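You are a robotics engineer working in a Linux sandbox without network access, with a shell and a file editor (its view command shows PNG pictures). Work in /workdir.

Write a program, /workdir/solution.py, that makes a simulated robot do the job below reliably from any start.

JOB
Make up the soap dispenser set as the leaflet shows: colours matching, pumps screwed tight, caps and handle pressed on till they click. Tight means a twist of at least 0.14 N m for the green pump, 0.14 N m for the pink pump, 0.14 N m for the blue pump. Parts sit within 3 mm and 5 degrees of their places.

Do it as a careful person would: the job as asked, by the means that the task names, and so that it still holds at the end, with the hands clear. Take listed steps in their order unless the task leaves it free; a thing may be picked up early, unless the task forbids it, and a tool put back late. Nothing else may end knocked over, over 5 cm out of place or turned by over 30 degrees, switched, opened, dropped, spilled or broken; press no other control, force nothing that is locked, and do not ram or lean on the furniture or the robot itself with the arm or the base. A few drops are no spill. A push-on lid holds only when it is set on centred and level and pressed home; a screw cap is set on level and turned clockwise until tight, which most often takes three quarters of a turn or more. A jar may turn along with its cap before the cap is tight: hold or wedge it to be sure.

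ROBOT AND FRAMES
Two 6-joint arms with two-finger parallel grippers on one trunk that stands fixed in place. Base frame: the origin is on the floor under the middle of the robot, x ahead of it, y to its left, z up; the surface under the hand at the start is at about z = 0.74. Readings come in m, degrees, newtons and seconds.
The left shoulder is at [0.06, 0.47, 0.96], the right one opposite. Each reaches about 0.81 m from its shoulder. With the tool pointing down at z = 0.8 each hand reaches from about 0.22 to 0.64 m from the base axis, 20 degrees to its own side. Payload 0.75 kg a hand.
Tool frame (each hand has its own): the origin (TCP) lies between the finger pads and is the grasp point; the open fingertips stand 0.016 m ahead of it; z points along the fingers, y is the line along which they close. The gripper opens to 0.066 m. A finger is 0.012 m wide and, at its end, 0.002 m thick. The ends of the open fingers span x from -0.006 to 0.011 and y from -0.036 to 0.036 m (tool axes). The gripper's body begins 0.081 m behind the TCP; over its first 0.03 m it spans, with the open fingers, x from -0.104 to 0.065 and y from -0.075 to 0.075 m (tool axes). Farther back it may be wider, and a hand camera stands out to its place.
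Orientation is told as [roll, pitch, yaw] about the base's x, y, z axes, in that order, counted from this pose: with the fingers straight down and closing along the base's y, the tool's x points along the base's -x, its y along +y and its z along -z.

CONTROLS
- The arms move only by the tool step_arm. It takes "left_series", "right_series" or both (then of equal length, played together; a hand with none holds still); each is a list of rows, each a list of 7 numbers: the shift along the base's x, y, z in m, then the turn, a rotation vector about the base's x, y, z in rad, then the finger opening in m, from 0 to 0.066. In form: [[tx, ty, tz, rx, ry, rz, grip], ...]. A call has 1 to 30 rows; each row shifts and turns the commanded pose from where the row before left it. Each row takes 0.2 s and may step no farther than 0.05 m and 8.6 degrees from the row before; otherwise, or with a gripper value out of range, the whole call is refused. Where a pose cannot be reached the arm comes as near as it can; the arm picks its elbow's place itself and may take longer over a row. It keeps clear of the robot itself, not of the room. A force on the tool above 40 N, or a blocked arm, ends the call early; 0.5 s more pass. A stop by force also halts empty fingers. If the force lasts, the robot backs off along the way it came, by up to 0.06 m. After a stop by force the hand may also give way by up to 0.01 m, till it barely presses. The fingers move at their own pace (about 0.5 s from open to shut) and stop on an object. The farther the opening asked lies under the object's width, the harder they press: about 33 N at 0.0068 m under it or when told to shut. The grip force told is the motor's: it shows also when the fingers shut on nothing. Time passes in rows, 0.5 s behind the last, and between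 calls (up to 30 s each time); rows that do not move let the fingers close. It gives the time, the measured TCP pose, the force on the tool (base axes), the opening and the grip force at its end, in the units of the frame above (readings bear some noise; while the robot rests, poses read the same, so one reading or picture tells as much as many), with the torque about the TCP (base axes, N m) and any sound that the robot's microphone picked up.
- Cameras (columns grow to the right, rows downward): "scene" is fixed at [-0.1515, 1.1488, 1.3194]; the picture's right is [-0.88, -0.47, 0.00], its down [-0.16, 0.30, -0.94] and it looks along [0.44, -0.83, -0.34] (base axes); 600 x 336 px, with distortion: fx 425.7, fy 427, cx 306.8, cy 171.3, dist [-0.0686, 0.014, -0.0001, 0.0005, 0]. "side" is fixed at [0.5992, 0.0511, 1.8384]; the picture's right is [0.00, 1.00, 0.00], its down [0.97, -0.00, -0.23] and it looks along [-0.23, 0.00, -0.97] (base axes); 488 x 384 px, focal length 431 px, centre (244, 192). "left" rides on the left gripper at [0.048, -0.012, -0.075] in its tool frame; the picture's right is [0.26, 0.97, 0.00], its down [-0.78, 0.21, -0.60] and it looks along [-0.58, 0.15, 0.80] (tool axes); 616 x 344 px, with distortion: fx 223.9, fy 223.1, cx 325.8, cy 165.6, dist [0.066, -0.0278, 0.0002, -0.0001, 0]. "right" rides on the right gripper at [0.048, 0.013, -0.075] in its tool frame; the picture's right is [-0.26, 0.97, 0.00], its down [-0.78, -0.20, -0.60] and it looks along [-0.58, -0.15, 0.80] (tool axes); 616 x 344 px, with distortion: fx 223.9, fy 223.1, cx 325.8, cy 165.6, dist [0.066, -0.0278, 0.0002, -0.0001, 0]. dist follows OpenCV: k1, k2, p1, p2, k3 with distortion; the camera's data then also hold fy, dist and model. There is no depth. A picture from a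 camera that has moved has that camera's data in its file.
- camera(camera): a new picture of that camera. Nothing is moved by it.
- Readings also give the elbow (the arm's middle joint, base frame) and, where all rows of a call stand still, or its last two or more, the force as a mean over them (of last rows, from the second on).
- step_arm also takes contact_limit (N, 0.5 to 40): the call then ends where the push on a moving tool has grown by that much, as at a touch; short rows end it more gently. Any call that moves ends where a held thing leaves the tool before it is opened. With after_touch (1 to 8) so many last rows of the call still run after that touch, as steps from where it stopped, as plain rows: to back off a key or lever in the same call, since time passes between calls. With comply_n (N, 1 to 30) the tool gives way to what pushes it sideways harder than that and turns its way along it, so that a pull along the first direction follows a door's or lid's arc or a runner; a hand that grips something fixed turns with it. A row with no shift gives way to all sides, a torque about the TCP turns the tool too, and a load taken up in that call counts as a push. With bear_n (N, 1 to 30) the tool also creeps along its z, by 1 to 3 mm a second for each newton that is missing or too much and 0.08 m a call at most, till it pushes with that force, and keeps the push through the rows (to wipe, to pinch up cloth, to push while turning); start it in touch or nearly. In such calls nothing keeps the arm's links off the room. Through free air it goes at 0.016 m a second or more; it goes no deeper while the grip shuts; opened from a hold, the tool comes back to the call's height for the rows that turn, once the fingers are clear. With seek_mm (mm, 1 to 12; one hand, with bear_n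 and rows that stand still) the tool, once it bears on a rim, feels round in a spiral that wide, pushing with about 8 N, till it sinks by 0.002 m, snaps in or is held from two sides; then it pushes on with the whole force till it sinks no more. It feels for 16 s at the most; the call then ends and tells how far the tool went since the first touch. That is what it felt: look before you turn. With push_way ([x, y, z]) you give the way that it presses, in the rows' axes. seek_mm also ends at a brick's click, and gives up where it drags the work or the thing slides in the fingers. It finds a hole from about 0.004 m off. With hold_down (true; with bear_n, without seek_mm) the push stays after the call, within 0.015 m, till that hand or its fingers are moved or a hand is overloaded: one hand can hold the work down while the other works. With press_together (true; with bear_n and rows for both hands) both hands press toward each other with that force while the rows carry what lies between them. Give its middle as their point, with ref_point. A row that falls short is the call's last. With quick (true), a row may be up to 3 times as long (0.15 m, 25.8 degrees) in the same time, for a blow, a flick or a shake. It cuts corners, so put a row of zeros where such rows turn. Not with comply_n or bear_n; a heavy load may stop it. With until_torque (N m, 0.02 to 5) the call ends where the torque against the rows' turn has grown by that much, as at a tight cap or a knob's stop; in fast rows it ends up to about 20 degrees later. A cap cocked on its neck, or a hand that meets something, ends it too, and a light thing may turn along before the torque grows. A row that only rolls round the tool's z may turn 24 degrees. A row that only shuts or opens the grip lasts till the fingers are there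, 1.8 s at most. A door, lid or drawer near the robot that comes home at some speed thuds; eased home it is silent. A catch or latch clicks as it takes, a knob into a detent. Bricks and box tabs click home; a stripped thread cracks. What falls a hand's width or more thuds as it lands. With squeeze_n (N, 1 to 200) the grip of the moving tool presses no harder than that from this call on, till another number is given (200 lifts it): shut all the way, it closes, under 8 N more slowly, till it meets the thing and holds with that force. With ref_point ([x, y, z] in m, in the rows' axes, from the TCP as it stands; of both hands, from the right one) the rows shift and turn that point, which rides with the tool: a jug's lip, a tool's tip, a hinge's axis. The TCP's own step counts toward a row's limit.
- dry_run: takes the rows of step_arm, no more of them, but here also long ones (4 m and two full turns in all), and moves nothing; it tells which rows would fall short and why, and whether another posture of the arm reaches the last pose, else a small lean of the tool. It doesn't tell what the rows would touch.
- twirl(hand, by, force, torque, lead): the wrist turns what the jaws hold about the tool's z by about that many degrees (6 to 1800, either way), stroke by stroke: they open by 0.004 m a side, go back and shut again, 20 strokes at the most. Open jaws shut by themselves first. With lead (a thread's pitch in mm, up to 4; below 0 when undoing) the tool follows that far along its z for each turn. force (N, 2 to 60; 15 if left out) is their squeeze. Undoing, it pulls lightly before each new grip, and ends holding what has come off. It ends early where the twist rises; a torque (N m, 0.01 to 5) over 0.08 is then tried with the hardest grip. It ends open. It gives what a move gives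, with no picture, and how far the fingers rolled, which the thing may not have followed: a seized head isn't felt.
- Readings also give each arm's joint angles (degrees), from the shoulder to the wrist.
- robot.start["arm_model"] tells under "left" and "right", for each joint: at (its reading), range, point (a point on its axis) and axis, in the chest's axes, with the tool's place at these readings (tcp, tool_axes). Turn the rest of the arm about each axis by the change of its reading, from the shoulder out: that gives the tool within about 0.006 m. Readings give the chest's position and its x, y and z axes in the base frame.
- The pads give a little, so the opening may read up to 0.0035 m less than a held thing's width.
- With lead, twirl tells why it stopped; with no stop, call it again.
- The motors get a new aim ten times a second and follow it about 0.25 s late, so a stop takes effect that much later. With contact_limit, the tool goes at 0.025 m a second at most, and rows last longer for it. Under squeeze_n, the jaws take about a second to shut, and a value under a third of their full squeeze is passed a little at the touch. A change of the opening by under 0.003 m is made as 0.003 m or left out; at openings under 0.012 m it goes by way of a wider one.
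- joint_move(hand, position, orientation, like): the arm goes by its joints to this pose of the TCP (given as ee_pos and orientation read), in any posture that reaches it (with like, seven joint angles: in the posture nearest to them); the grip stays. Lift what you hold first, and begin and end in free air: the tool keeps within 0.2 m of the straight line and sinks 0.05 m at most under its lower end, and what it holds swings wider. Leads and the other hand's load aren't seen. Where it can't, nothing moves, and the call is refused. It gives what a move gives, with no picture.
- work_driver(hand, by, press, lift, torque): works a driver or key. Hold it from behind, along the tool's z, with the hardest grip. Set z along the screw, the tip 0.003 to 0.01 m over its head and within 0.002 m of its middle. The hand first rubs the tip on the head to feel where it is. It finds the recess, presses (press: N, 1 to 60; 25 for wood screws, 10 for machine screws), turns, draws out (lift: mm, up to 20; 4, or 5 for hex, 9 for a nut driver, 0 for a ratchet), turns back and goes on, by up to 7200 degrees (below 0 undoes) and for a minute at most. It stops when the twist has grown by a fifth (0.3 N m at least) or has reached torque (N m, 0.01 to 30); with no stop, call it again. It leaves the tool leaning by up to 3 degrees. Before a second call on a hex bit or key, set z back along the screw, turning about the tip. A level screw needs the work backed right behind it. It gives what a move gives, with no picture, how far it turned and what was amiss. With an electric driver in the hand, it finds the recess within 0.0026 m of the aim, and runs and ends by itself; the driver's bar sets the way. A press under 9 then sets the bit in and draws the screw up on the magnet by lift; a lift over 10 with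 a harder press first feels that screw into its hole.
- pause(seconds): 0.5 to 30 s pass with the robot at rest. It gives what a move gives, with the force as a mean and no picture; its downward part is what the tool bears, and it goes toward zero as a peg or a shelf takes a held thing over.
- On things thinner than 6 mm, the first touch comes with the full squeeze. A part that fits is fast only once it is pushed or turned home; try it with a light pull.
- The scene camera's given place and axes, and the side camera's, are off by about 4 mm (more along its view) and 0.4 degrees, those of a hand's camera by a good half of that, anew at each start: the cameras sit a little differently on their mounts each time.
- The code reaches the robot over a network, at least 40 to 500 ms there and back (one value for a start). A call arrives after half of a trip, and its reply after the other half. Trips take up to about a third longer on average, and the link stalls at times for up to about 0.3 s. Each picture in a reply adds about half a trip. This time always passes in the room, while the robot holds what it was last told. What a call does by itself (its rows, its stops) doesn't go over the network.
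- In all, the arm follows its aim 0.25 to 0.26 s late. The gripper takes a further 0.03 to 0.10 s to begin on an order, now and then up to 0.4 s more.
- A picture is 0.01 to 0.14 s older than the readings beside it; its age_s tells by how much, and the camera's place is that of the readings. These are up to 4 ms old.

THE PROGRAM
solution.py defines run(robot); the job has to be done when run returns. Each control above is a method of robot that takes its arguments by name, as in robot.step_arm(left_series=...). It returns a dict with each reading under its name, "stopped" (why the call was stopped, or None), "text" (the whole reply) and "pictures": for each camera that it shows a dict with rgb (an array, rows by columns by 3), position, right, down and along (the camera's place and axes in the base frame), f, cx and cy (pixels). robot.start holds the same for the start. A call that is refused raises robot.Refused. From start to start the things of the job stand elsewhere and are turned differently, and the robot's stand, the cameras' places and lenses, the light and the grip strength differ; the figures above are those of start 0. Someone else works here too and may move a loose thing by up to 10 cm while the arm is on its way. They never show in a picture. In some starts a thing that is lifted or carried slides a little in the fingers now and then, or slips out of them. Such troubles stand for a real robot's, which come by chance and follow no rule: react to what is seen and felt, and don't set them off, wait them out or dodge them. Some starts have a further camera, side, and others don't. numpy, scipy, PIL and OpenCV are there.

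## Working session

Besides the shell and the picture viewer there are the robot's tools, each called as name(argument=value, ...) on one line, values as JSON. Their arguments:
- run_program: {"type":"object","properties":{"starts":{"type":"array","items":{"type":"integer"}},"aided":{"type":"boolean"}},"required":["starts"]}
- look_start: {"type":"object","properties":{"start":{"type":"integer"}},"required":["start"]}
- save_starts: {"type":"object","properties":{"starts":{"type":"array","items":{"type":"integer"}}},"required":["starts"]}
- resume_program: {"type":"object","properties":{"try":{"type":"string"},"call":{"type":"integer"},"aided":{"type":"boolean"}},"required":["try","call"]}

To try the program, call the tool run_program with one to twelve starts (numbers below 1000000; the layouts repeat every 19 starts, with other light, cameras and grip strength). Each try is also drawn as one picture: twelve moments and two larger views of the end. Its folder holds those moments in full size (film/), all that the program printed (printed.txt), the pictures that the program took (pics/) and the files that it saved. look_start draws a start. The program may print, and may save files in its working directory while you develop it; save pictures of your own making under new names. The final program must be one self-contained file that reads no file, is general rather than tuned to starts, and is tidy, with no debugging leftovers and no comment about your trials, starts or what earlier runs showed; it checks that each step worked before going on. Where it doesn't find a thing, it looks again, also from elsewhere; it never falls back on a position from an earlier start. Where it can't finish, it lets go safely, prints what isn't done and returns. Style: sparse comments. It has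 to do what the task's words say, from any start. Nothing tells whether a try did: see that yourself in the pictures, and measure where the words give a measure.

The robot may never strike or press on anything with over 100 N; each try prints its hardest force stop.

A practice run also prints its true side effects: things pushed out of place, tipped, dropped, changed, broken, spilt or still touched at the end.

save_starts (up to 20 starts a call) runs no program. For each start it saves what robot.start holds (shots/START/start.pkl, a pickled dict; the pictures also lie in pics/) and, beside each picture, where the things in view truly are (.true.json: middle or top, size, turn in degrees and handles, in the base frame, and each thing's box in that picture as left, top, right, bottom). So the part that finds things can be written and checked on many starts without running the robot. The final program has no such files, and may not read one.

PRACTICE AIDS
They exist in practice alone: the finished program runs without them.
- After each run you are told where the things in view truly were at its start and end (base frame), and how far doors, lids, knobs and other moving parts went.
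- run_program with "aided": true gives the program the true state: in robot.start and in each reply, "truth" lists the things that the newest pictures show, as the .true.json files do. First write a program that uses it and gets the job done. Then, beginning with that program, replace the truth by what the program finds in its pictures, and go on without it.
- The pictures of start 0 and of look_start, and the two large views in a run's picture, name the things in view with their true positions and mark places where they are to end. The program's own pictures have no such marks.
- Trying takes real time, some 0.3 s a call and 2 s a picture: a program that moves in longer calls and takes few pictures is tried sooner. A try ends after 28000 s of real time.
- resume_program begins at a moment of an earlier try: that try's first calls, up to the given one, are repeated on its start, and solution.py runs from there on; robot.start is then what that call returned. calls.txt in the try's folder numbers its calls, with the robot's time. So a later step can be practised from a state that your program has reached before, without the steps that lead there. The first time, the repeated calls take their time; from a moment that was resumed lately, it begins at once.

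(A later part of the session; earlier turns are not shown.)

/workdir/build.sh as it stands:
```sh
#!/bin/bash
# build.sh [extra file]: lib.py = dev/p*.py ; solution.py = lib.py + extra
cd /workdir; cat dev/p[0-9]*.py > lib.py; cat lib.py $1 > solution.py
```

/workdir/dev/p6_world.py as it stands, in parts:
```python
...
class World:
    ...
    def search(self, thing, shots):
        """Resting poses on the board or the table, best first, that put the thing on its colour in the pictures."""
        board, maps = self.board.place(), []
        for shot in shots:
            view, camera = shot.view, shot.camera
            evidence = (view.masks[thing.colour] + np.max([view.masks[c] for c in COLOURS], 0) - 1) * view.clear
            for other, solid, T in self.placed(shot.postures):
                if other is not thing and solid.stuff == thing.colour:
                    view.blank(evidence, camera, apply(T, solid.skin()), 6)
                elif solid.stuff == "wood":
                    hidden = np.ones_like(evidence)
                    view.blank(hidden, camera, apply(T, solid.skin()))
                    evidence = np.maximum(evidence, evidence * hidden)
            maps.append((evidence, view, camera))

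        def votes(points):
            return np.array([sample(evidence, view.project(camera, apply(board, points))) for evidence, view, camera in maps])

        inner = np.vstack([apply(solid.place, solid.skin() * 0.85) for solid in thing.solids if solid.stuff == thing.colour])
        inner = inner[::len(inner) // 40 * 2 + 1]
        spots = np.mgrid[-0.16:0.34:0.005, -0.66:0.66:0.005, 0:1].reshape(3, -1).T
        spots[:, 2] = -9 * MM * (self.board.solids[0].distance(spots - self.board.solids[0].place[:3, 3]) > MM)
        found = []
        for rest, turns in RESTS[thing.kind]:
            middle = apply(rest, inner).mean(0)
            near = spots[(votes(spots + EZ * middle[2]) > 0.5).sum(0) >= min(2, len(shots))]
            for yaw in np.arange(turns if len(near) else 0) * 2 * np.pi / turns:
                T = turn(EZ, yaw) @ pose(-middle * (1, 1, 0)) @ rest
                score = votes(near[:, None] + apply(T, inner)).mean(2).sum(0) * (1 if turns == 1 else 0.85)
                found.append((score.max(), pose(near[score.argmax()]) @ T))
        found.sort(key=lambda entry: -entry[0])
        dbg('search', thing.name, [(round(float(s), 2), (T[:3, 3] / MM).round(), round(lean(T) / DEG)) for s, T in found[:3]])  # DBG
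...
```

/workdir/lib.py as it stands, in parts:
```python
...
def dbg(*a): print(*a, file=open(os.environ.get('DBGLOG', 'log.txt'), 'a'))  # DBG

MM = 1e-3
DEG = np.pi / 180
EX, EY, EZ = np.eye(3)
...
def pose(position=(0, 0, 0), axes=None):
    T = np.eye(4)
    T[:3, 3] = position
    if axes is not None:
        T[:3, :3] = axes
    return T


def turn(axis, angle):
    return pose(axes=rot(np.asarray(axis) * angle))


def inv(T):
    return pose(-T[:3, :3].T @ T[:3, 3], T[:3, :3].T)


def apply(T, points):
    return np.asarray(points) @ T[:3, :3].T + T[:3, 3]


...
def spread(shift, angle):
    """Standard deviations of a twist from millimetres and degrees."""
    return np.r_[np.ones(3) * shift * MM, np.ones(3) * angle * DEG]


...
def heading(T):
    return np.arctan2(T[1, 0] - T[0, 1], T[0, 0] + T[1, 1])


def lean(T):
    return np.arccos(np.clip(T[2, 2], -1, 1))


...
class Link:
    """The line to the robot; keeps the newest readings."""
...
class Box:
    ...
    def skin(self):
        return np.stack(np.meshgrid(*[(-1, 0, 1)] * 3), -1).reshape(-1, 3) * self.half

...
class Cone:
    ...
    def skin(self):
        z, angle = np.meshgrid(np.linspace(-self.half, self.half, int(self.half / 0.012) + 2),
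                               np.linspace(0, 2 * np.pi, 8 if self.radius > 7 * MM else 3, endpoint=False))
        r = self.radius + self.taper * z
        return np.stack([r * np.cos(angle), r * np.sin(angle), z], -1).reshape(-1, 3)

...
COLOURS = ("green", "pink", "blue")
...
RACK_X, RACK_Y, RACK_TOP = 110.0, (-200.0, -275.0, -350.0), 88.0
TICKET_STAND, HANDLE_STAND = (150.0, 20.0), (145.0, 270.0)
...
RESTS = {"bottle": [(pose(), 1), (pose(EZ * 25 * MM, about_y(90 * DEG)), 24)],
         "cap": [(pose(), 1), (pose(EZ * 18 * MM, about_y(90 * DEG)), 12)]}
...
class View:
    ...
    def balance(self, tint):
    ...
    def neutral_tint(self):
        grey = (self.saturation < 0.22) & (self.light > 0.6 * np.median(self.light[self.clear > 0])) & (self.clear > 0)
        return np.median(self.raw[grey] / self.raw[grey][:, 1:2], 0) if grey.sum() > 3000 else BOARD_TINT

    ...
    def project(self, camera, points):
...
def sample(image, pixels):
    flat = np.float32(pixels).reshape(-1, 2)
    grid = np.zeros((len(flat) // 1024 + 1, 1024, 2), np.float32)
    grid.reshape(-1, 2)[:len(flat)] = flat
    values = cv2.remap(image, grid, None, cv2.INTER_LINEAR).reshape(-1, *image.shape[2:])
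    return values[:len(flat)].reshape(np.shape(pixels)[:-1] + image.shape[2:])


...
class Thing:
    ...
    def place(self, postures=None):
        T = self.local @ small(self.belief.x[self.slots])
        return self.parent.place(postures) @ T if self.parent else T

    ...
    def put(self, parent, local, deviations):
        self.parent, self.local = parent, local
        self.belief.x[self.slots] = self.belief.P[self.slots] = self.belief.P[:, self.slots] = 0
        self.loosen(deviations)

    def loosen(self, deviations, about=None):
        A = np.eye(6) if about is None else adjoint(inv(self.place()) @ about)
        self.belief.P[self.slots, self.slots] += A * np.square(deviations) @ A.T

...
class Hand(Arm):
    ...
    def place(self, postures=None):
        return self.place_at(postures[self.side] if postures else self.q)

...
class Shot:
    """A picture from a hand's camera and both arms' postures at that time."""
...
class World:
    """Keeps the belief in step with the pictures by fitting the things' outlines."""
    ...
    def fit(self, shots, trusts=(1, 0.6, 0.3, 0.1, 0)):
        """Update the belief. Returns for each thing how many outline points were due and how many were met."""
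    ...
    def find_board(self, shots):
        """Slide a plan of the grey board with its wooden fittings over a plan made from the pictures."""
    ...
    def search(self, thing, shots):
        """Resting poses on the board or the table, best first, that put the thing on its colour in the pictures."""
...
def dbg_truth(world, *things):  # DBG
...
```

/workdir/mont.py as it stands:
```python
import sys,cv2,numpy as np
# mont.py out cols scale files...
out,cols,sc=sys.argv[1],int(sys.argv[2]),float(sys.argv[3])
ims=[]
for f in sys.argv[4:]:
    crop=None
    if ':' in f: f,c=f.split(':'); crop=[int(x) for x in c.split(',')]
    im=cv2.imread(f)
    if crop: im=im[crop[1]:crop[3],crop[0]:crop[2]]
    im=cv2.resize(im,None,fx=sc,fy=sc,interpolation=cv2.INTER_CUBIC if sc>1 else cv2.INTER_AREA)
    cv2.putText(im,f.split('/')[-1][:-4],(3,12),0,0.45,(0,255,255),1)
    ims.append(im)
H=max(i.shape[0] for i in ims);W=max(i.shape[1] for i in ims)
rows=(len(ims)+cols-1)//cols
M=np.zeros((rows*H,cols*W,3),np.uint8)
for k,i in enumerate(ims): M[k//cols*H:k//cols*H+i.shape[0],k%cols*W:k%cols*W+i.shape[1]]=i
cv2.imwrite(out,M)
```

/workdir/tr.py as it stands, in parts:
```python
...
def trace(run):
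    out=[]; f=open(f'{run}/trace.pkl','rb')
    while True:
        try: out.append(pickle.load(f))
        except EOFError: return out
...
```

run_program(starts=[103,100,101,112,102,109], aided=true)

```text
start 103: the program ran to its end; ended at 61 s after 20 calls; force stops 0; side effects: none; picture: runs/010_start103/film.png
truly, at the start (base frame, m): green bottle middle [0.306, 0.549, 0.765], turned -175.0 degrees; pink bottle middle [0.552, 0.141, 0.802], turned 50.0 degrees; blue bottle middle [0.395, 0.184, 0.802], turned -65.0 degrees; price ticket middle [0.51, 0.05, 0.77], turned -90.0 degrees; green pump middle [0.47, -0.17, 0.823], turned -90.0 degrees; green cap middle [0.532, -0.356, 0.767], turned -160.0 degrees; pink pump middle [0.47, -0.245, 0.823], turned -90.0 degrees; pink cap middle [0.363, -0.145, 0.767], turned 33.0 degrees; blue pump middle [0.47, -0.32, 0.823], turned -90.0 degrees; blue cap middle [0.42, -0.413, 0.767], turned -135.0 degrees; carrying handle middle [0.505, 0.3, 0.843], turned -90.0 degrees; bottle carrier middle [0.354, 0.03, 0.766], turned -90.0 degrees; pump board middle [0.435, 0.03, 0.788], turned -90.0 degrees
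truly, at the end (base frame, m): green bottle middle [0.306, 0.549, 0.765], turned -175.0 degrees; pink bottle middle [0.552, 0.141, 0.802], turned 50.0 degrees; blue bottle middle [0.395, 0.184, 0.802], turned -65.0 degrees; price ticket middle [0.51, 0.05, 0.77], turned -90.0 degrees; green pump middle [0.47, -0.17, 0.823], turned -90.0 degrees; green cap middle [0.532, -0.356, 0.767], turned -160.0 degrees; pink pump middle [0.47, -0.245, 0.823], turned -90.0 degrees; pink cap middle [0.363, -0.145, 0.767], turned 33.0 degrees; blue pump middle [0.47, -0.32, 0.823], turned -90.0 degrees; blue cap middle [0.42, -0.413, 0.767], turned -135.0 degrees; carrying handle middle [0.505, 0.3, 0.843], turned -90.0 degrees

start 100: the program ran to its end; ended at 54 s after 19 calls; force stops 0; side effects: none; picture: runs/010_start100/film.png
truly, at the start (base frame, m): green bottle middle [0.464, -0.209, 0.802], turned 63.0 degrees; pink bottle middle [0.513, 0.188, 0.802], turned -78.0 degrees; blue bottle middle [0.404, 0.185, 0.802], turned -7.0 degrees; price ticket middle [0.46, -0.1, 0.77], turned -90.0 degrees; green pump middle [0.42, -0.32, 0.823], turned -90.0 degrees; green cap middle [0.391, -0.104, 0.767], turned 1.0 degrees; pink pump middle [0.42, -0.395, 0.823], turned -90.0 degrees; pink cap middle [0.296, -0.266, 0.767], turned -174.0 degrees; blue pump middle [0.42, -0.47, 0.823], turned -90.0 degrees; blue cap middle [0.274, -0.529, 0.767], turned -166.0 degrees; carrying handle middle [0.455, 0.15, 0.843], turned -90.0 degrees; bottle carrier middle [0.304, -0.12, 0.766], turned -90.0 degrees; pump board middle [0.385, -0.12, 0.788], turned -90.0 degrees
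truly, at the end (base frame, m): green bottle middle [0.464, -0.209, 0.802], turned 63.0 degrees; pink bottle middle [0.513, 0.188, 0.802], turned -78.0 degrees; blue bottle middle [0.404, 0.185, 0.802], turned -7.0 degrees; price ticket middle [0.46, -0.1, 0.77], turned -90.0 degrees; green pump middle [0.42, -0.32, 0.823], turned -90.0 degrees; green cap middle [0.391, -0.104, 0.767], turned 1.0 degrees; pink pump middle [0.42, -0.395, 0.823], turned -90.0 degrees; pink cap middle [0.296, -0.266, 0.767], turned -174.0 degrees; blue pump middle [0.42, -0.47, 0.823], turned -90.0 degrees; blue cap middle [0.274, -0.529, 0.767], turned -166.0 degrees; carrying handle middle [0.455, 0.15, 0.843], turned -90.0 degrees; orange lead middle [0.49, 0.524, 0.743]; bottle carrier middle [0.304, -0.12, 0.766], turned -90.0 degrees

start 101: the program ran to its end; ended at 53 s after 18 calls; force stops 0; side effects: none; picture: runs/010_start101/film.png
truly, at the start (base frame, m): green bottle middle [0.477, 0.054, 0.802], turned -68.0 degrees; pink bottle middle [0.627, 0.063, 0.802], turned 104.0 degrees; blue bottle middle [0.384, 0.304, 0.802], turned -34.0 degrees; price ticket middle [0.56, -0.1, 0.77], turned -90.0 degrees; green pump middle [0.52, -0.32, 0.823], turned -90.0 degrees; green cap middle [0.511, -0.094, 0.767], turned -153.0 degrees; pink pump middle [0.52, -0.395, 0.823], turned -90.0 degrees; pink cap middle [0.617, -0.468, 0.767], turned 77.0 degrees; blue pump middle [0.52, -0.47, 0.823], turned -90.0 degrees; blue cap middle [0.556, -0.229, 0.767], turned -3.0 degrees; carrying handle middle [0.555, 0.15, 0.843], turned -90.0 degrees; bottle carrier middle [0.404, -0.12, 0.766], turned -90.0 degrees; blue lead middle [0.59, 0.692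, 0.743]; pump board middle [0.485, -0.12, 0.788], turned -90.0 degrees; orange lead middle [0.59, 0.524, 0.743]; green lead middle [0.59, 0.86, 0.743]
truly, at the end (base frame, m): green bottle middle [0.477, 0.054, 0.802], turned -68.0 degrees; pink bottle middle [0.627, 0.063, 0.802], turned 104.0 degrees; blue bottle middle [0.384, 0.304, 0.802], turned -34.0 degrees; price ticket middle [0.56, -0.1, 0.77], turned -90.0 degrees; green pump middle [0.52, -0.32, 0.823], turned -90.0 degrees; green cap middle [0.511, -0.094, 0.767], turned -153.0 degrees; pink pump middle [0.52, -0.395, 0.823], turned -90.0 degrees; pink cap middle [0.617, -0.468, 0.767], turned 77.0 degrees; blue pump middle [0.52, -0.47, 0.823], turned -90.0 degrees; blue cap middle [0.556, -0.229, 0.767], turned -3.0 degrees; carrying handle middle [0.555, 0.15, 0.843], turned -90.0 degrees

start 112: the program ran to its end; ended at 59 s after 19 calls; force stops 0; side effects: none; picture: runs/010_start112/film.png
truly, at the start (base frame, m): green bottle middle [0.486, 0.362, 0.802], turned -86.0 degrees; pink bottle middle [0.494, 0.264, 0.802], turned -97.0 degrees; blue bottle middle [0.41, 0.249, 0.802], turned -6.0 degrees; price ticket middle [0.56, 0.1, 0.77], turned -90.0 degrees; green pump middle [0.52, -0.12, 0.823], turned -90.0 degrees; green cap middle [0.346, -0.326, 0.767], turned 176.0 degrees; pink pump middle [0.52, -0.195, 0.823], turned -90.0 degrees; pink cap middle [0.635, -0.166, 0.767], turned -29.0 degrees; blue pump middle [0.52, -0.27, 0.823], turned -90.0 degrees; blue cap middle [0.442, -0.18, 0.767], turned -114.0 degrees; carrying handle middle [0.555, 0.35, 0.843], turned -90.0 degrees; bottle carrier middle [0.404, 0.08, 0.766], turned -90.0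 degrees; pump board middle [0.485, 0.08, 0.788], turned -90.0 degrees
truly, at the end (base frame, m): green bottle middle [0.486, 0.362, 0.802], turned -86.0 degrees; pink bottle middle [0.494, 0.264, 0.802], turned -97.0 degrees; blue bottle middle [0.41, 0.249, 0.802], turned -6.0 degrees; price ticket middle [0.56, 0.1, 0.77], turned -90.0 degrees; green pump middle [0.52, -0.12, 0.823], turned -90.0 degrees; green cap middle [0.346, -0.326, 0.767], turned 176.0 degrees; pink pump middle [0.52, -0.195, 0.823], turned -90.0 degrees; pink cap middle [0.635, -0.166, 0.767], turned -29.0 degrees; blue pump middle [0.52, -0.27, 0.823], turned -90.0 degrees; blue cap middle [0.442, -0.18, 0.767], turned -114.0 degrees; carrying handle middle [0.555, 0.35, 0.843], turned -90.0 degrees

start 102: the program ran to its end; ended at 62 s after 19 calls; force stops 0; side effects: none; picture: runs/010_start102/film.png
truly, at the start (base frame, m): green bottle middle [0.484, 0.196, 0.802], turned 53.0 degrees; pink bottle middle [0.636, 0.252, 0.802], turned -129.0 degrees; blue bottle middle [0.451, 0.375, 0.802], turned -35.0 degrees; price ticket middle [0.56, -0.05, 0.77], turned -90.0 degrees; green pump middle [0.52, -0.27, 0.823], turned -90.0 degrees; green cap middle [0.4, -0.472, 0.767], turned 134.0 degrees; pink pump middle [0.52, -0.345, 0.823], turned -90.0 degrees; pink cap middle [0.583, -0.368, 0.767], turned 56.0 degrees; blue pump middle [0.52, -0.42, 0.823], turned -90.0 degrees; blue cap middle [0.55, -0.185, 0.767], turned 171.0 degrees; carrying handle middle [0.555, 0.2, 0.843], turned -90.0 degrees; bottle carrier middle [0.404, -0.07, 0.766], turned -90.0 degrees; blue lead middle [0.59, 0.742, 0.743]; pump board middle [0.485, -0.07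, 0.788], turned -90.0 degrees; orange lead middle [0.59, 0.574, 0.743]
truly, at the end (base frame, m): green bottle middle [0.484, 0.196, 0.802], turned 53.0 degrees; pink bottle middle [0.636, 0.252, 0.802], turned -129.0 degrees; blue bottle middle [0.451, 0.375, 0.802], turned -35.0 degrees; price ticket middle [0.56, -0.05, 0.77], turned -90.0 degrees; green pump middle [0.52, -0.27, 0.823], turned -90.0 degrees; green cap middle [0.4, -0.472, 0.767], turned 134.0 degrees; pink pump middle [0.52, -0.345, 0.823], turned -90.0 degrees; pink cap middle [0.583, -0.368, 0.767], turned 56.0 degrees; blue pump middle [0.52, -0.42, 0.823], turned -90.0 degrees; blue cap middle [0.55, -0.185, 0.767], turned 171.0 degrees; carrying handle middle [0.555, 0.2, 0.843], turned -90.0 degrees

start 109: the program ran to its end; ended at 58 s after 18 calls; force stops 0; side effects: none; picture: runs/010_start109/film.png
truly, at the start (base frame, m): green bottle middle [0.312, 0.231, 0.802], turned -34.0 degrees; pink bottle middle [0.338, 0.446, 0.802], turned -81.0 degrees; blue bottle middle [0.565, 0.336, 0.802], turned 53.0 degrees; price ticket middle [0.51, 0.05, 0.77], turned -90.0 degrees; green pump middle [0.47, -0.17, 0.823], turned -90.0 degrees; green cap middle [0.516, -0.043, 0.767], turned -116.0 degrees; pink pump middle [0.47, -0.245, 0.823], turned -90.0 degrees; pink cap middle [0.443, -0.403, 0.767], turned 124.0 degrees; blue pump middle [0.47, -0.32, 0.823], turned -90.0 degrees; blue cap middle [0.549, -0.369, 0.767], turned -92.0 degrees; carrying handle middle [0.505, 0.3, 0.843], turned -90.0 degrees; bottle carrier middle [0.354, 0.03, 0.766], turned -90.0 degrees; pump board middle [0.435, 0.03, 0.788], turned -90.0 degrees
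truly, at the end (base frame, m): green bottle middle [0.312, 0.231, 0.802], turned -34.0 degrees; pink bottle middle [0.338, 0.446, 0.802], turned -81.0 degrees; blue bottle middle [0.565, 0.336, 0.802], turned 53.0 degrees; price ticket middle [0.51, 0.05, 0.77], turned -90.0 degrees; green pump middle [0.47, -0.17, 0.823], turned -90.0 degrees; green cap middle [0.516, -0.043, 0.767], turned -116.0 degrees; pink pump middle [0.47, -0.245, 0.823], turned -90.0 degrees; pink cap middle [0.443, -0.403, 0.767], turned 124.0 degrees; blue pump middle [0.47, -0.32, 0.823], turned -90.0 degrees; blue cap middle [0.549, -0.369, 0.767], turned -92.0 degrees; carrying handle middle [0.505, 0.3, 0.843], turned -90.0 degrees
```

```bash
cd /workdir && cat >> dev/p6_world.py <<'E'

    def locate(self, thing, shots):
        """Find a loose part anew in these pictures; tells whether that worked."""
        belief, best = self.belief, (0, None)
        thing.put(None, None, np.zeros(6))
        kept = belief.P
        for T in self.search(thing, shots)[:4]:
            belief.P = np.zeros_like(kept)
            self.lay(thing, T, 6)
            due, met = self.fit(shots)[thing]
            if met > max(0.5 * due, 15) and met / due > best[0]:
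                best = met / due, inv(self.board.place()) @ thing.place()
        belief.P = kept
        thing.put(None, None, np.zeros(6))
        if best[0]:
            self.lay(thing, best[1], 3)
        return thing.known

    def lay(self, thing, T, doubt):
        """Rest a part on the board or the table, known to some millimetres."""
        thing.put(self.board, T, spread(0.1, 0.1))
        lying = lean(T) > 20 * DEG
        thing.loosen(spread((doubt, doubt, 0.3), (0, 0, 2 * doubt * lying)), pose(apply(thing.place(), thing.skin.mean(0))))

    def take_stock(self, shots):
        """Find the board and what stands in its fittings; tells whether the pictures bear it out."""
        for hand in self.hands:
            views = [shot.view for shot in shots if shot.hand is hand]
            for _ in range(2):
                hand.tint = np.median([view.neutral_tint() for view in views], 0)
                for view in views:
                    view.balance(hand.tint)
        self.board.put(None, self.find_board(shots), spread((15, 15, 2), (0.05, 0.05, 2)))
        self.carrier.put(self.board, pose(), spread((1, 1, 0), (0, 0, 0.5)))
        self.ticket.put(self.board, pose(np.r_[TICKET_STAND, 0] * MM), spread((0.5, 2, 0.1), (0.1, 1, 1)))
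        self.handle.put(self.board, pose(np.r_[HANDLE_STAND, 0] * MM), spread((0.5, 0.5, 0.1), (0.1, 1, 0.2)))
        seen = self.fit(shots, (1, 1, 0.8, 0.6, 0.45, 0.3, 0.2, 0.1, 0))
        seats = [np.array([RACK_X, y, RACK_TOP]) * MM for y in RACK_Y]
        for colour, pump in self.pumps.items():
            collars = [apply(self.board.place(), seat + pump.skin[:16] * 0.8) for seat in seats]
            votes = sum(sample(shot.view.masks[colour], shot.view.project(shot.camera, collars)).mean(1) for shot in shots)
            pump.put(self.board, pose(seats[votes.argmax()]), spread((1.5, 1.5, 0.3), 0.3))
        return all(seen[thing][1] > max(0.5 * seen[thing][0], 60) for thing in (self.board, self.carrier))
E
./build.sh; cat > t14.py <<'E'
from lib import *; from tr import *
for run in sys.argv[1:]:
    os.chdir('/workdir/runs/'+run); tr=trace('.'); os.environ['DBGLOG']='log2.txt'; open('log2.txt','w')
    class R: start=tr[0][3]
    t0=time.time(); w=World(Link(R)); shots=[]; w.link.tr={}
    for n,name,a,r in tr[1:]:
        if name=='start': break
        w.link.read.update(r); w.link.calls=n
        if name=='camera': h=w.hands[a['camera']=='right']; shots.append(Shot(h,r['pictures'][h.side],w.hands)); w.link.tr.update({t['name']:t for t in r['truth']})
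    ok=w.take_stock(shots); t1=time.time(); f=[w.locate(t,shots) for t in(*w.bottles.values(),*w.caps.values())]; dbg_truth(w,*w.things[1:])
    print(run,ok,f,(w.board.place()[:3,3]-w.link.origin)/MM,round(heading(w.board.place())/DEG,2),'%.1f %.1f'%(t1-t0,time.time()-t1))
E
python3 t14.py 010_start{103,100,101,112,102,109}; grep -v ^fit runs/010_start103/log2.txt | cut -c1-200; grep ^fit runs/010_start103/log2.txt | sed -n '1p;$p'; head -5 runs/010_start103/log.txt
```

```text
010_start103 True [True, True, False, True, True, True] [-0.68  0.81 -0.42] 0.37 2.5 11.3
010_start100 True [True, True, True, True, True, False] [ 1.6  -0.04 -0.92] -0.23 1.9 4.5
010_start101 True [True, True, True, True, False, True] [ 0.3  -9.31 -0.7 ] -1.03 2.0 4.8
010_start112 True [True, True, True, True, True, True] [ 7.92  0.84 -1.44] 0.36 1.9 5.0
010_start102 True [True, True, True, True, False, True] [ 2.7  -2.77 -0.64] -0.28 1.9 4.5
010_start109 True [False, False, True, True, True, True] [6.52 2.47 0.13] 0.53 1.9 8.7
search green bottle [(1.18, array([-55., 470.,  16.]), 90), (1.15, array([ 20., 595.,  16.]), 90), (1.12, array([-78., 468.,  16.]), 90)]
search pink bottle [(2.19, array([190., 110.,   0.]), 0), (2.02, array([244., 169.,  25.]), 90), (1.9, array([260., 150.,  25.]), 90)]
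search blue bottle [(1.12, array([ 130., -395.,   25.]), 90), (1.09, array([   1., -504.,   16.]), 90), (1.07, array([  15., -515.,   16.]), 90)]
search green cap [(1.69, array([ 169., -385.,    0.]), 0), (1.12, array([ 177., -390.,   18.]), 90), (1.02, array([ 184., -394.,   18.]), 90)]
search pink cap [(2.0, array([   4., -175.,    0.]), 0), (1.1, array([  19., -184.,   18.]), 90), (1.1, array([  -4., -189.,   18.]), 90)]
search blue cap [(2.1, array([  59., -445.,    0.]), 0), (1.21, array([  67., -440.,   18.]), 90), (1.08, array([  64., -441.,    9.]), 90)]
  truth carrier true [-6.  0. 17.] tilt 0 yaw -90.0 est-true [-0.1  0.1  0. ] lean 0.0
  truth ticket true [150.  20.  21.] tilt 0 yaw -90.0 est-true [ 0.1 -0.3 -0. ] lean 0.2
  truth handle true [145. 270.  94.] tilt 0 yaw -90.0 est-true [-0.1  0.4  0.5] lean 0.1
  truth green bottle true [-54. 519.  16.] tilt 90 yaw -175.0 est-true [-0.4  0.6 -0.1] lean 90.0
  truth pink bottle true [192. 111.  53.] tilt 0 yaw 50.0 est-true [0.1 0.1 0.2] lean 0.0
  truth green pump true [ 110. -200.   74.] tilt 0 yaw -90.0 est-true [ 0. -0.  0.] lean 0.0
  truth pink pump true [ 110. -275.   74.] tilt 0 yaw -90.0 est-true [ 0. -0.  0.] lean 0.0
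  truth blue pump true [ 110. -350.   74.] tilt 0 yaw -90.0 est-true [ 0. -0.  0.] lean 0.0
  truth green cap true [ 172. -386.   18.] tilt 0 yaw -160.0 est-true [-0.1 -0.2  0.5] lean 0.0
  truth pink cap true [   3. -175.   18.] tilt 0 yaw 33.0 est-true [-0.5  0.   0.6] lean 0.0
  truth blue cap true [  60. -443.   18.] tilt 0 yaw -135.0 est-true [-0.2 -0.5  0.3] lean 0.0
fit 20 ['l', 'l', 'l', 'l', 'r', 'r', 'r', 'r'] boar:723/838 carr:281/288 tick:24/64 hand:324/445
fit 20 ['l', 'l', 'l', 'l', 'r', 'r', 'r', 'r'] boar:721/799 carr:281/288 tick:27/64 hand:328/446 grbo:83/92 pibo:144/155 grpu:56/64 pipu:118/129 blpu:125/147 grca:71/75 pica:66/66 blca:100/112
travel left 1 30 [ 300.  500. 1100.] [-0.2  -0.4  -2.2  -0.05  0.17 -0.04]
travel right 1 33 [ 300. -500. 1100.] [ 0.7   0.3  -3.4  -0.2   0.33 -0.17]
travel left 1 28 [ 320.36  120.18 1053.68] [-0.06 -0.28  0.82  0.25 -0.29 -0.12]
travel left 1 15 [ 487.47  244.78 1052.15] [-0.57  0.22  0.65 -0.04  0.32 -0.27]
travel left 1 19 [ 412.82  264.91 1053.68] [ 1.48 -0.11 -0.49  0.25 -0.38  0.33]
```

```bash
cd /workdir && python3 mont.py m1.png 3 0.45 runs/010_start109/ov/*l.jpg runs/010_start103/ov/*l.jpg runs/010_start101/ov/*r.jpg; for s in 109 101 100 102; do grep ^search runs/010_start$s/log2.txt | sed 's/array//g' | cut -c1-100; done
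```

```text
search green bottle [(1.42, ([237., -52.,  25.]), 90), (1.35, ([240., -75.,  25.]), 90), (1.34, ([ 1
search pink bottle [(1.99, ([ 155., -390.,   25.]), 90), (1.84, ([ 139., -376.,   25.]), 90), (1.79,
search blue bottle [(2.67, ([205., 305.,   0.]), 0), (1.96, ([141., 364.,  25.]), 90), (1.76, ([160.
search green cap [(3.19, ([154., -75.,   0.]), 0), (1.55, ([-59., 181.,  18.]), 90), (1.5, ([155., -
search pink cap [(3.23, ([  84., -435.,    0.]), 0), (2.08, ([  85., -452.,   18.]), 90), (1.96, ([ 
search blue cap [(3.02, ([ 189., -400.,    0.]), 0), (1.75, ([ 204., -409.,   18.]), 90), (1.59, ([ 
search green bottle [(3.71, ([ 70., 175.,   0.]), 0), (2.15, ([15., 25., 25.]), 90), (2.06, ([ 25., 
search pink bottle [(1.95, ([220., 185.,   0.]), 0), (1.49, ([290., 180.,  25.]), 90), (1.38, ([292.
search blue bottle [(2.24, ([-25., 425.,   0.]), 0), (1.1, ([-105.,  475.,   25.]), 90), (1.07, ([-8
search green cap [(3.98, ([99., 25.,  0.]), 0), (2.17, ([103.,  25.,  18.]), 90), (1.84, ([91., 34.,
search pink cap [(-0.11, ([ 213., -350.,   18.]), 90), (-0.11, ([ 220., -357.,   18.]), 90), (-0.18,
search blue cap [(2.23, ([ 144., -110.,    0.]), 0), (0.91, ([ 153., -130.,   18.]), 90), (0.91, ([1
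search green bottle [(2.28, ([155., -90.,   0.]), 0), (1.46, ([ 110., -165.,   25.]), 90), (1.4, ([ 
search pink bottle [(1.99, ([200., 310.,   0.]), 0), (1.44, ([-55., -75.,  25.]), 90), (1.43, ([ -97
search blue bottle [(1.83, ([ 95., 305.,   0.]), 0), (1.16, ([144., 256.,  25.]), 90), (1.15, ([135.
search green cap [(1.85, ([79., 15.,  0.]), 0), (1.0, ([71.,  1., 18.]), 90), (0.82, ([89., 34., 18.
search pink cap [(2.87, ([ -16., -145.,    0.]), 0), (1.69, ([ -15., -152.,   18.]), 90), (1.56, ([ 
search blue cap []
search green bottle [(1.88, ([ 70., 265.,   0.]), 0), (1.3, ([-12., 242.,  25.]), 90), (1.27, ([ -5.
search pink bottle [(2.08, ([230., 320.,   0.]), 0), (1.0, ([248., 233.,  25.]), 90), (0.95, ([225.,
search blue bottle [(3.57, ([ 40., 445.,   0.]), 0), (1.25, ([  95., -185.,   25.]), 90), (1.13, ([ 
search green cap [(1.36, ([ -11., -405.,    0.]), 0), (0.58, ([ -10., -388.,   18.]), 90), (0.49, ([
search pink cap []
search blue cap [(2.55, ([ 139., -115.,    0.]), 0), (1.47, ([ 132., -100.,   18.]), 90), (1.35, ([ 
```

View /workdir/m1.png

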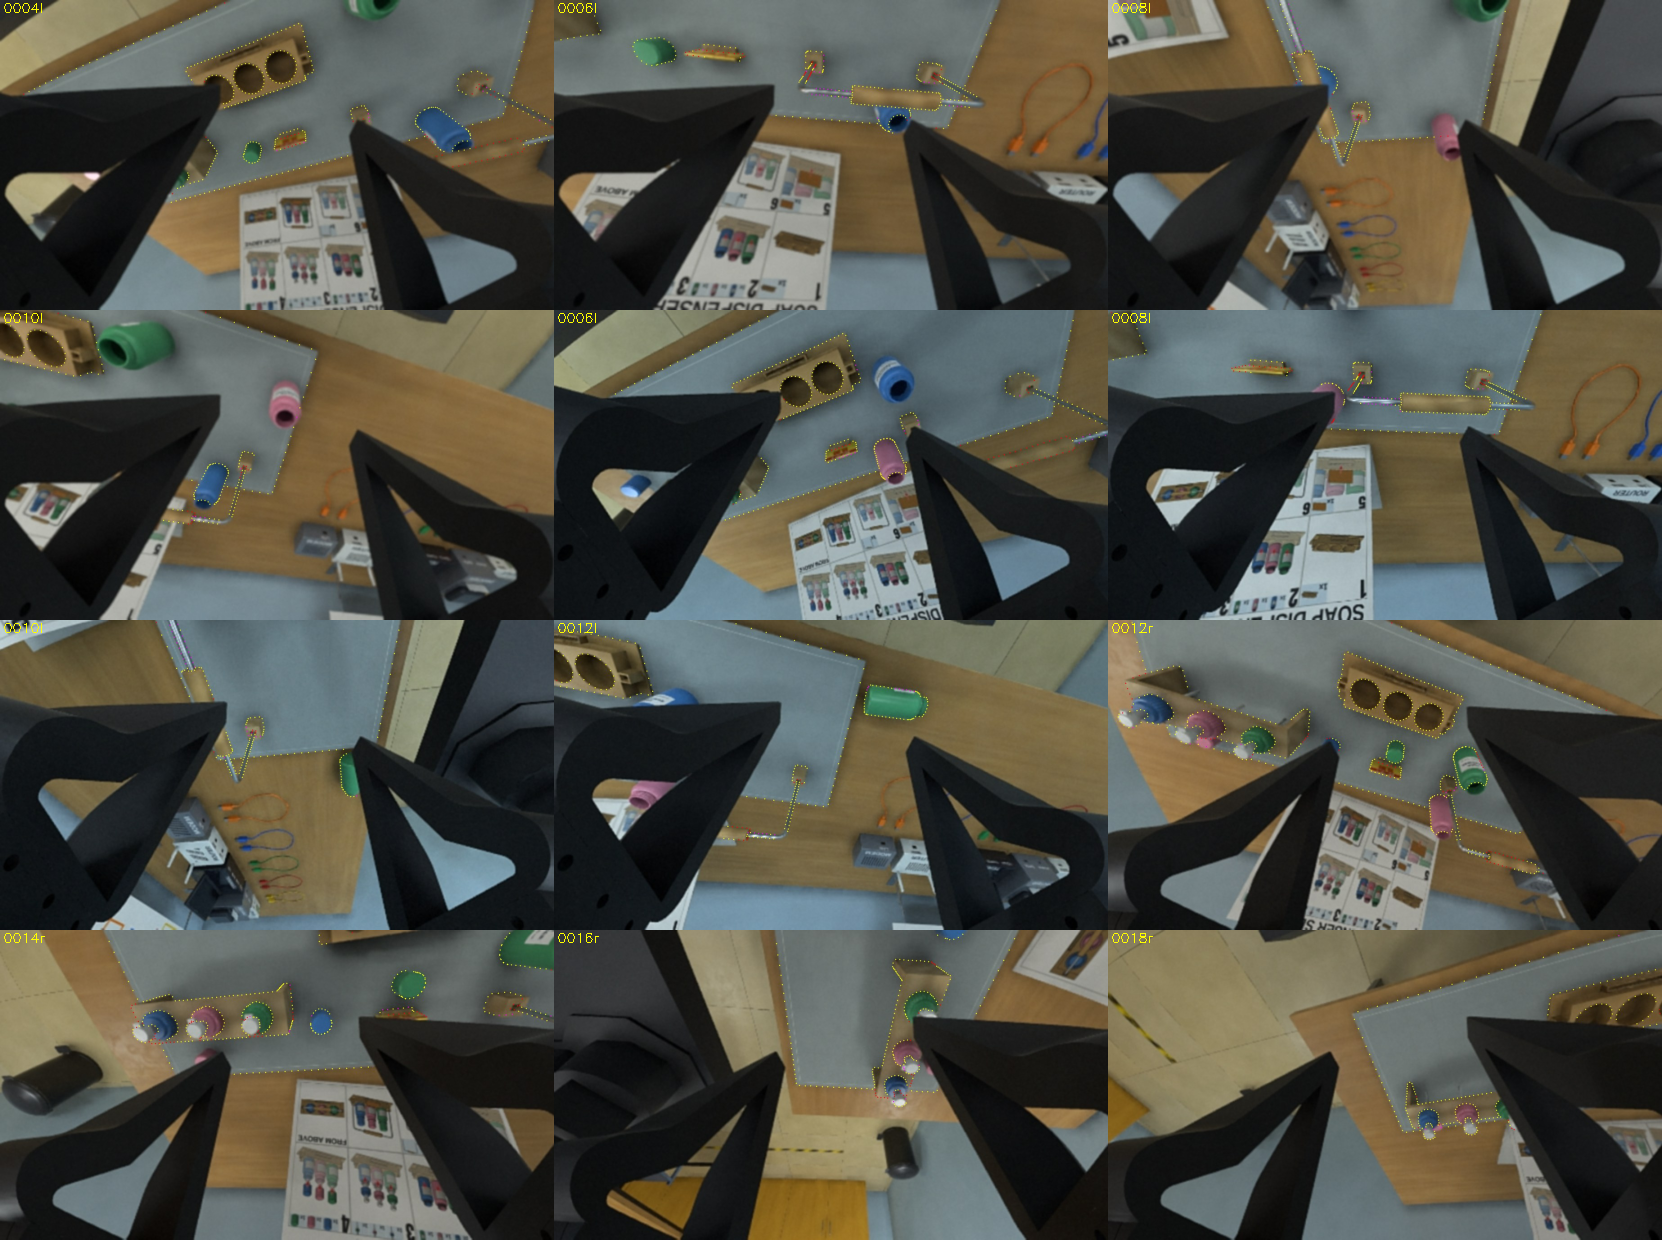

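```bash
cd /workdir && python3 - <<'E'
s=open('dev/p6_world.py').read()
s=s.replace('''            evidence = (view.masks[thing.colour] + np.max([view.masks[c] for c in COLOURS], 0) - 1) * view.clear
''','''            bare = np.median(view.light[(view.saturation < 0.2) & (view.clear > 0)])
            label = (view.saturation < 0.3) & (view.light > 1.2 * bare)
            evidence = (view.masks[thing.colour] + np.max([label] + [view.masks[c] for c in COLOURS], 0) - 1) * view.clear
''')
a=s.index("        found = []\n"); b=s.index("    def locate")
s=s[:a]+'''        results = []
        for rest, turns in RESTS[thing.kind]:
            middle, found = apply(rest, inner).mean(0), []
            centred = votes(spots + EZ * middle[2])
            near = spots[(centred.max(0) > 0.5) & (centred.sum(0) > -0.5)]
            for yaw in np.arange(turns if len(near) else 0) * 2 * np.pi / turns:
                T = turn(EZ, yaw) @ pose(-middle * (1, 1, 0)) @ rest
                cast_votes = votes(near[:, None] + apply(T, inner))
                score = cast_votes.mean(2).sum(0) / (np.abs(cast_votes).mean(2).sum(0) + 0.4)
                score *= np.sqrt(np.maximum(cast_votes.max(0), 0).mean(1))
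                found.append((score.max(), pose(near[score.argmax()]) @ T))
            results += sorted(found, key=lambda entry: -entry[0])[:3]
        dbg('search', thing.name, [(round(float(s), 2), *(T[:3, 3] / MM).round().tolist(), round(lean(T) / DEG)) for s, T in results[:3]])  # DBG
        return [T for score, T in results if score > max(0.25, 0.75 * max(score for score, _ in results))]

'''+s[b:]
s=s.replace("for T in self.search(thing, shots)[:4]:","for T in self.search(thing, shots):")
s=s.replace("""            if met > max(0.5 * due, 15) and met / due > best[0]:
                best = met / due,""","""            merit = met / (due + 10) + 0.05 * (lean(T) < 20 * DEG)
            if merit > max(0.55, best[0]):
                best = merit,""")
open('dev/p6_world.py','w').write(s)
E
./build.sh; python3 t14.py 010_start{103,100,101,112,102,109}; for s in 109 103 101; do grep ^search runs/010_start$s/log2.txt | cut -c1-90; done; grep -h truth runs/010_start*/log2.txt | grep -E "bottle|cap" | sed 's/.*est-true//' | tr -d '[]' | awk '{if ($1*$1+$2*$2>1) print}'
```

```text
010_start103 True [True, True, True, True, True, True] [-0.68  0.81 -0.42] 0.37 2.0 11.5
010_start100 True [True, True, True, True, True, True] [ 1.6  -0.04 -0.92] -0.23 1.9 11.1
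010_start101 True [True, True, True, True, False, True] [ 0.3  -9.31 -0.7 ] -1.03 2.0 8.0
010_start112 True [True, True, True, True, True, True] [ 7.92  0.84 -1.44] 0.36 2.1 9.1
010_start102 True [True, True, True, True, True, True] [ 2.7  -2.77 -0.64] -0.28 2.0 9.2
010_start109 True [True, True, True, True, True, True] [6.52 2.47 0.13] 0.53 2.0 9.6
search green bottle [(0.79, -45.0, 200.0, 0.0, 0), (0.58, -5.0, 125.0, 25.0, 90), (0.56, -
search pink bottle [(0.81, -20.0, 415.0, 0.0, 0), (0.59, 155.0, -390.0, 25.0, 90), (0.57, 
search blue bottle [(0.85, 205.0, 305.0, 0.0, 0), (0.76, 141.0, 369.0, 25.0, 90), (0.68, 1
search green cap [(0.8, 154.0, -75.0, 0.0, 0), (0.45, 155.0, -92.0, 18.0, 90), (0.44, 155.
search pink cap [(0.87, 84.0, -435.0, 0.0, 0), (0.75, 85.0, -452.0, 18.0, 90), (0.69, 85.0
search blue cap [(0.88, 189.0, -400.0, 0.0, 0), (0.7, 204.0, -409.0, 18.0, 90), (0.6, 171.
search green bottle [(0.62, -65.0, 485.0, -9.0, 0), (0.64, -73.0, 567.0, 16.0, 90), (0.64,
search pink bottle [(0.85, 190.0, 110.0, 0.0, 0), (0.76, 244.0, 169.0, 25.0, 90), (0.73, 1
search blue bottle [(0.71, 40.0, 155.0, 0.0, 0), (0.58, 17.0, 78.0, 25.0, 90), (0.56, 5.0,
search green cap [(0.73, 169.0, -385.0, 0.0, 0), (0.6, 177.0, -385.0, 18.0, 90), (0.58, 17
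search pink cap [(0.83, 4.0, -175.0, 0.0, 0), (0.56, 19.0, -184.0, 18.0, 90), (0.56, -4.0,
search blue cap [(0.72, 59.0, -445.0, 0.0, 0), (0.38, 41.0, -436.0, 18.0, 90), (0.37, 52.0
search green bottle [(0.89, 70.0, 175.0, 0.0, 0), (0.63, 20.0, 95.0, 25.0, 90), (0.6, 15.0
search pink bottle [(0.83, 220.0, 180.0, 0.0, 0), (0.75, 290.0, 180.0, 25.0, 90), (0.71, 3
search blue bottle [(0.84, -25.0, 425.0, 0.0, 0), (0.55, 100.0, -180.0, 25.0, 90), (0.54, 
search green cap [(0.91, 99.0, 25.0, 0.0, 0), (0.69, 103.0, 25.0, 18.0, 90), (0.61, 142.0,
search pink cap [(0.19, 194.0, -340.0, 0.0, 0), (0.23, 210.0, -347.0, 18.0, 90), (0.15, 20
search blue cap [(0.86, 144.0, -110.0, 0.0, 0), (0.41, 131.0, -101.0, 18.0, 90), (0.39, 13
```

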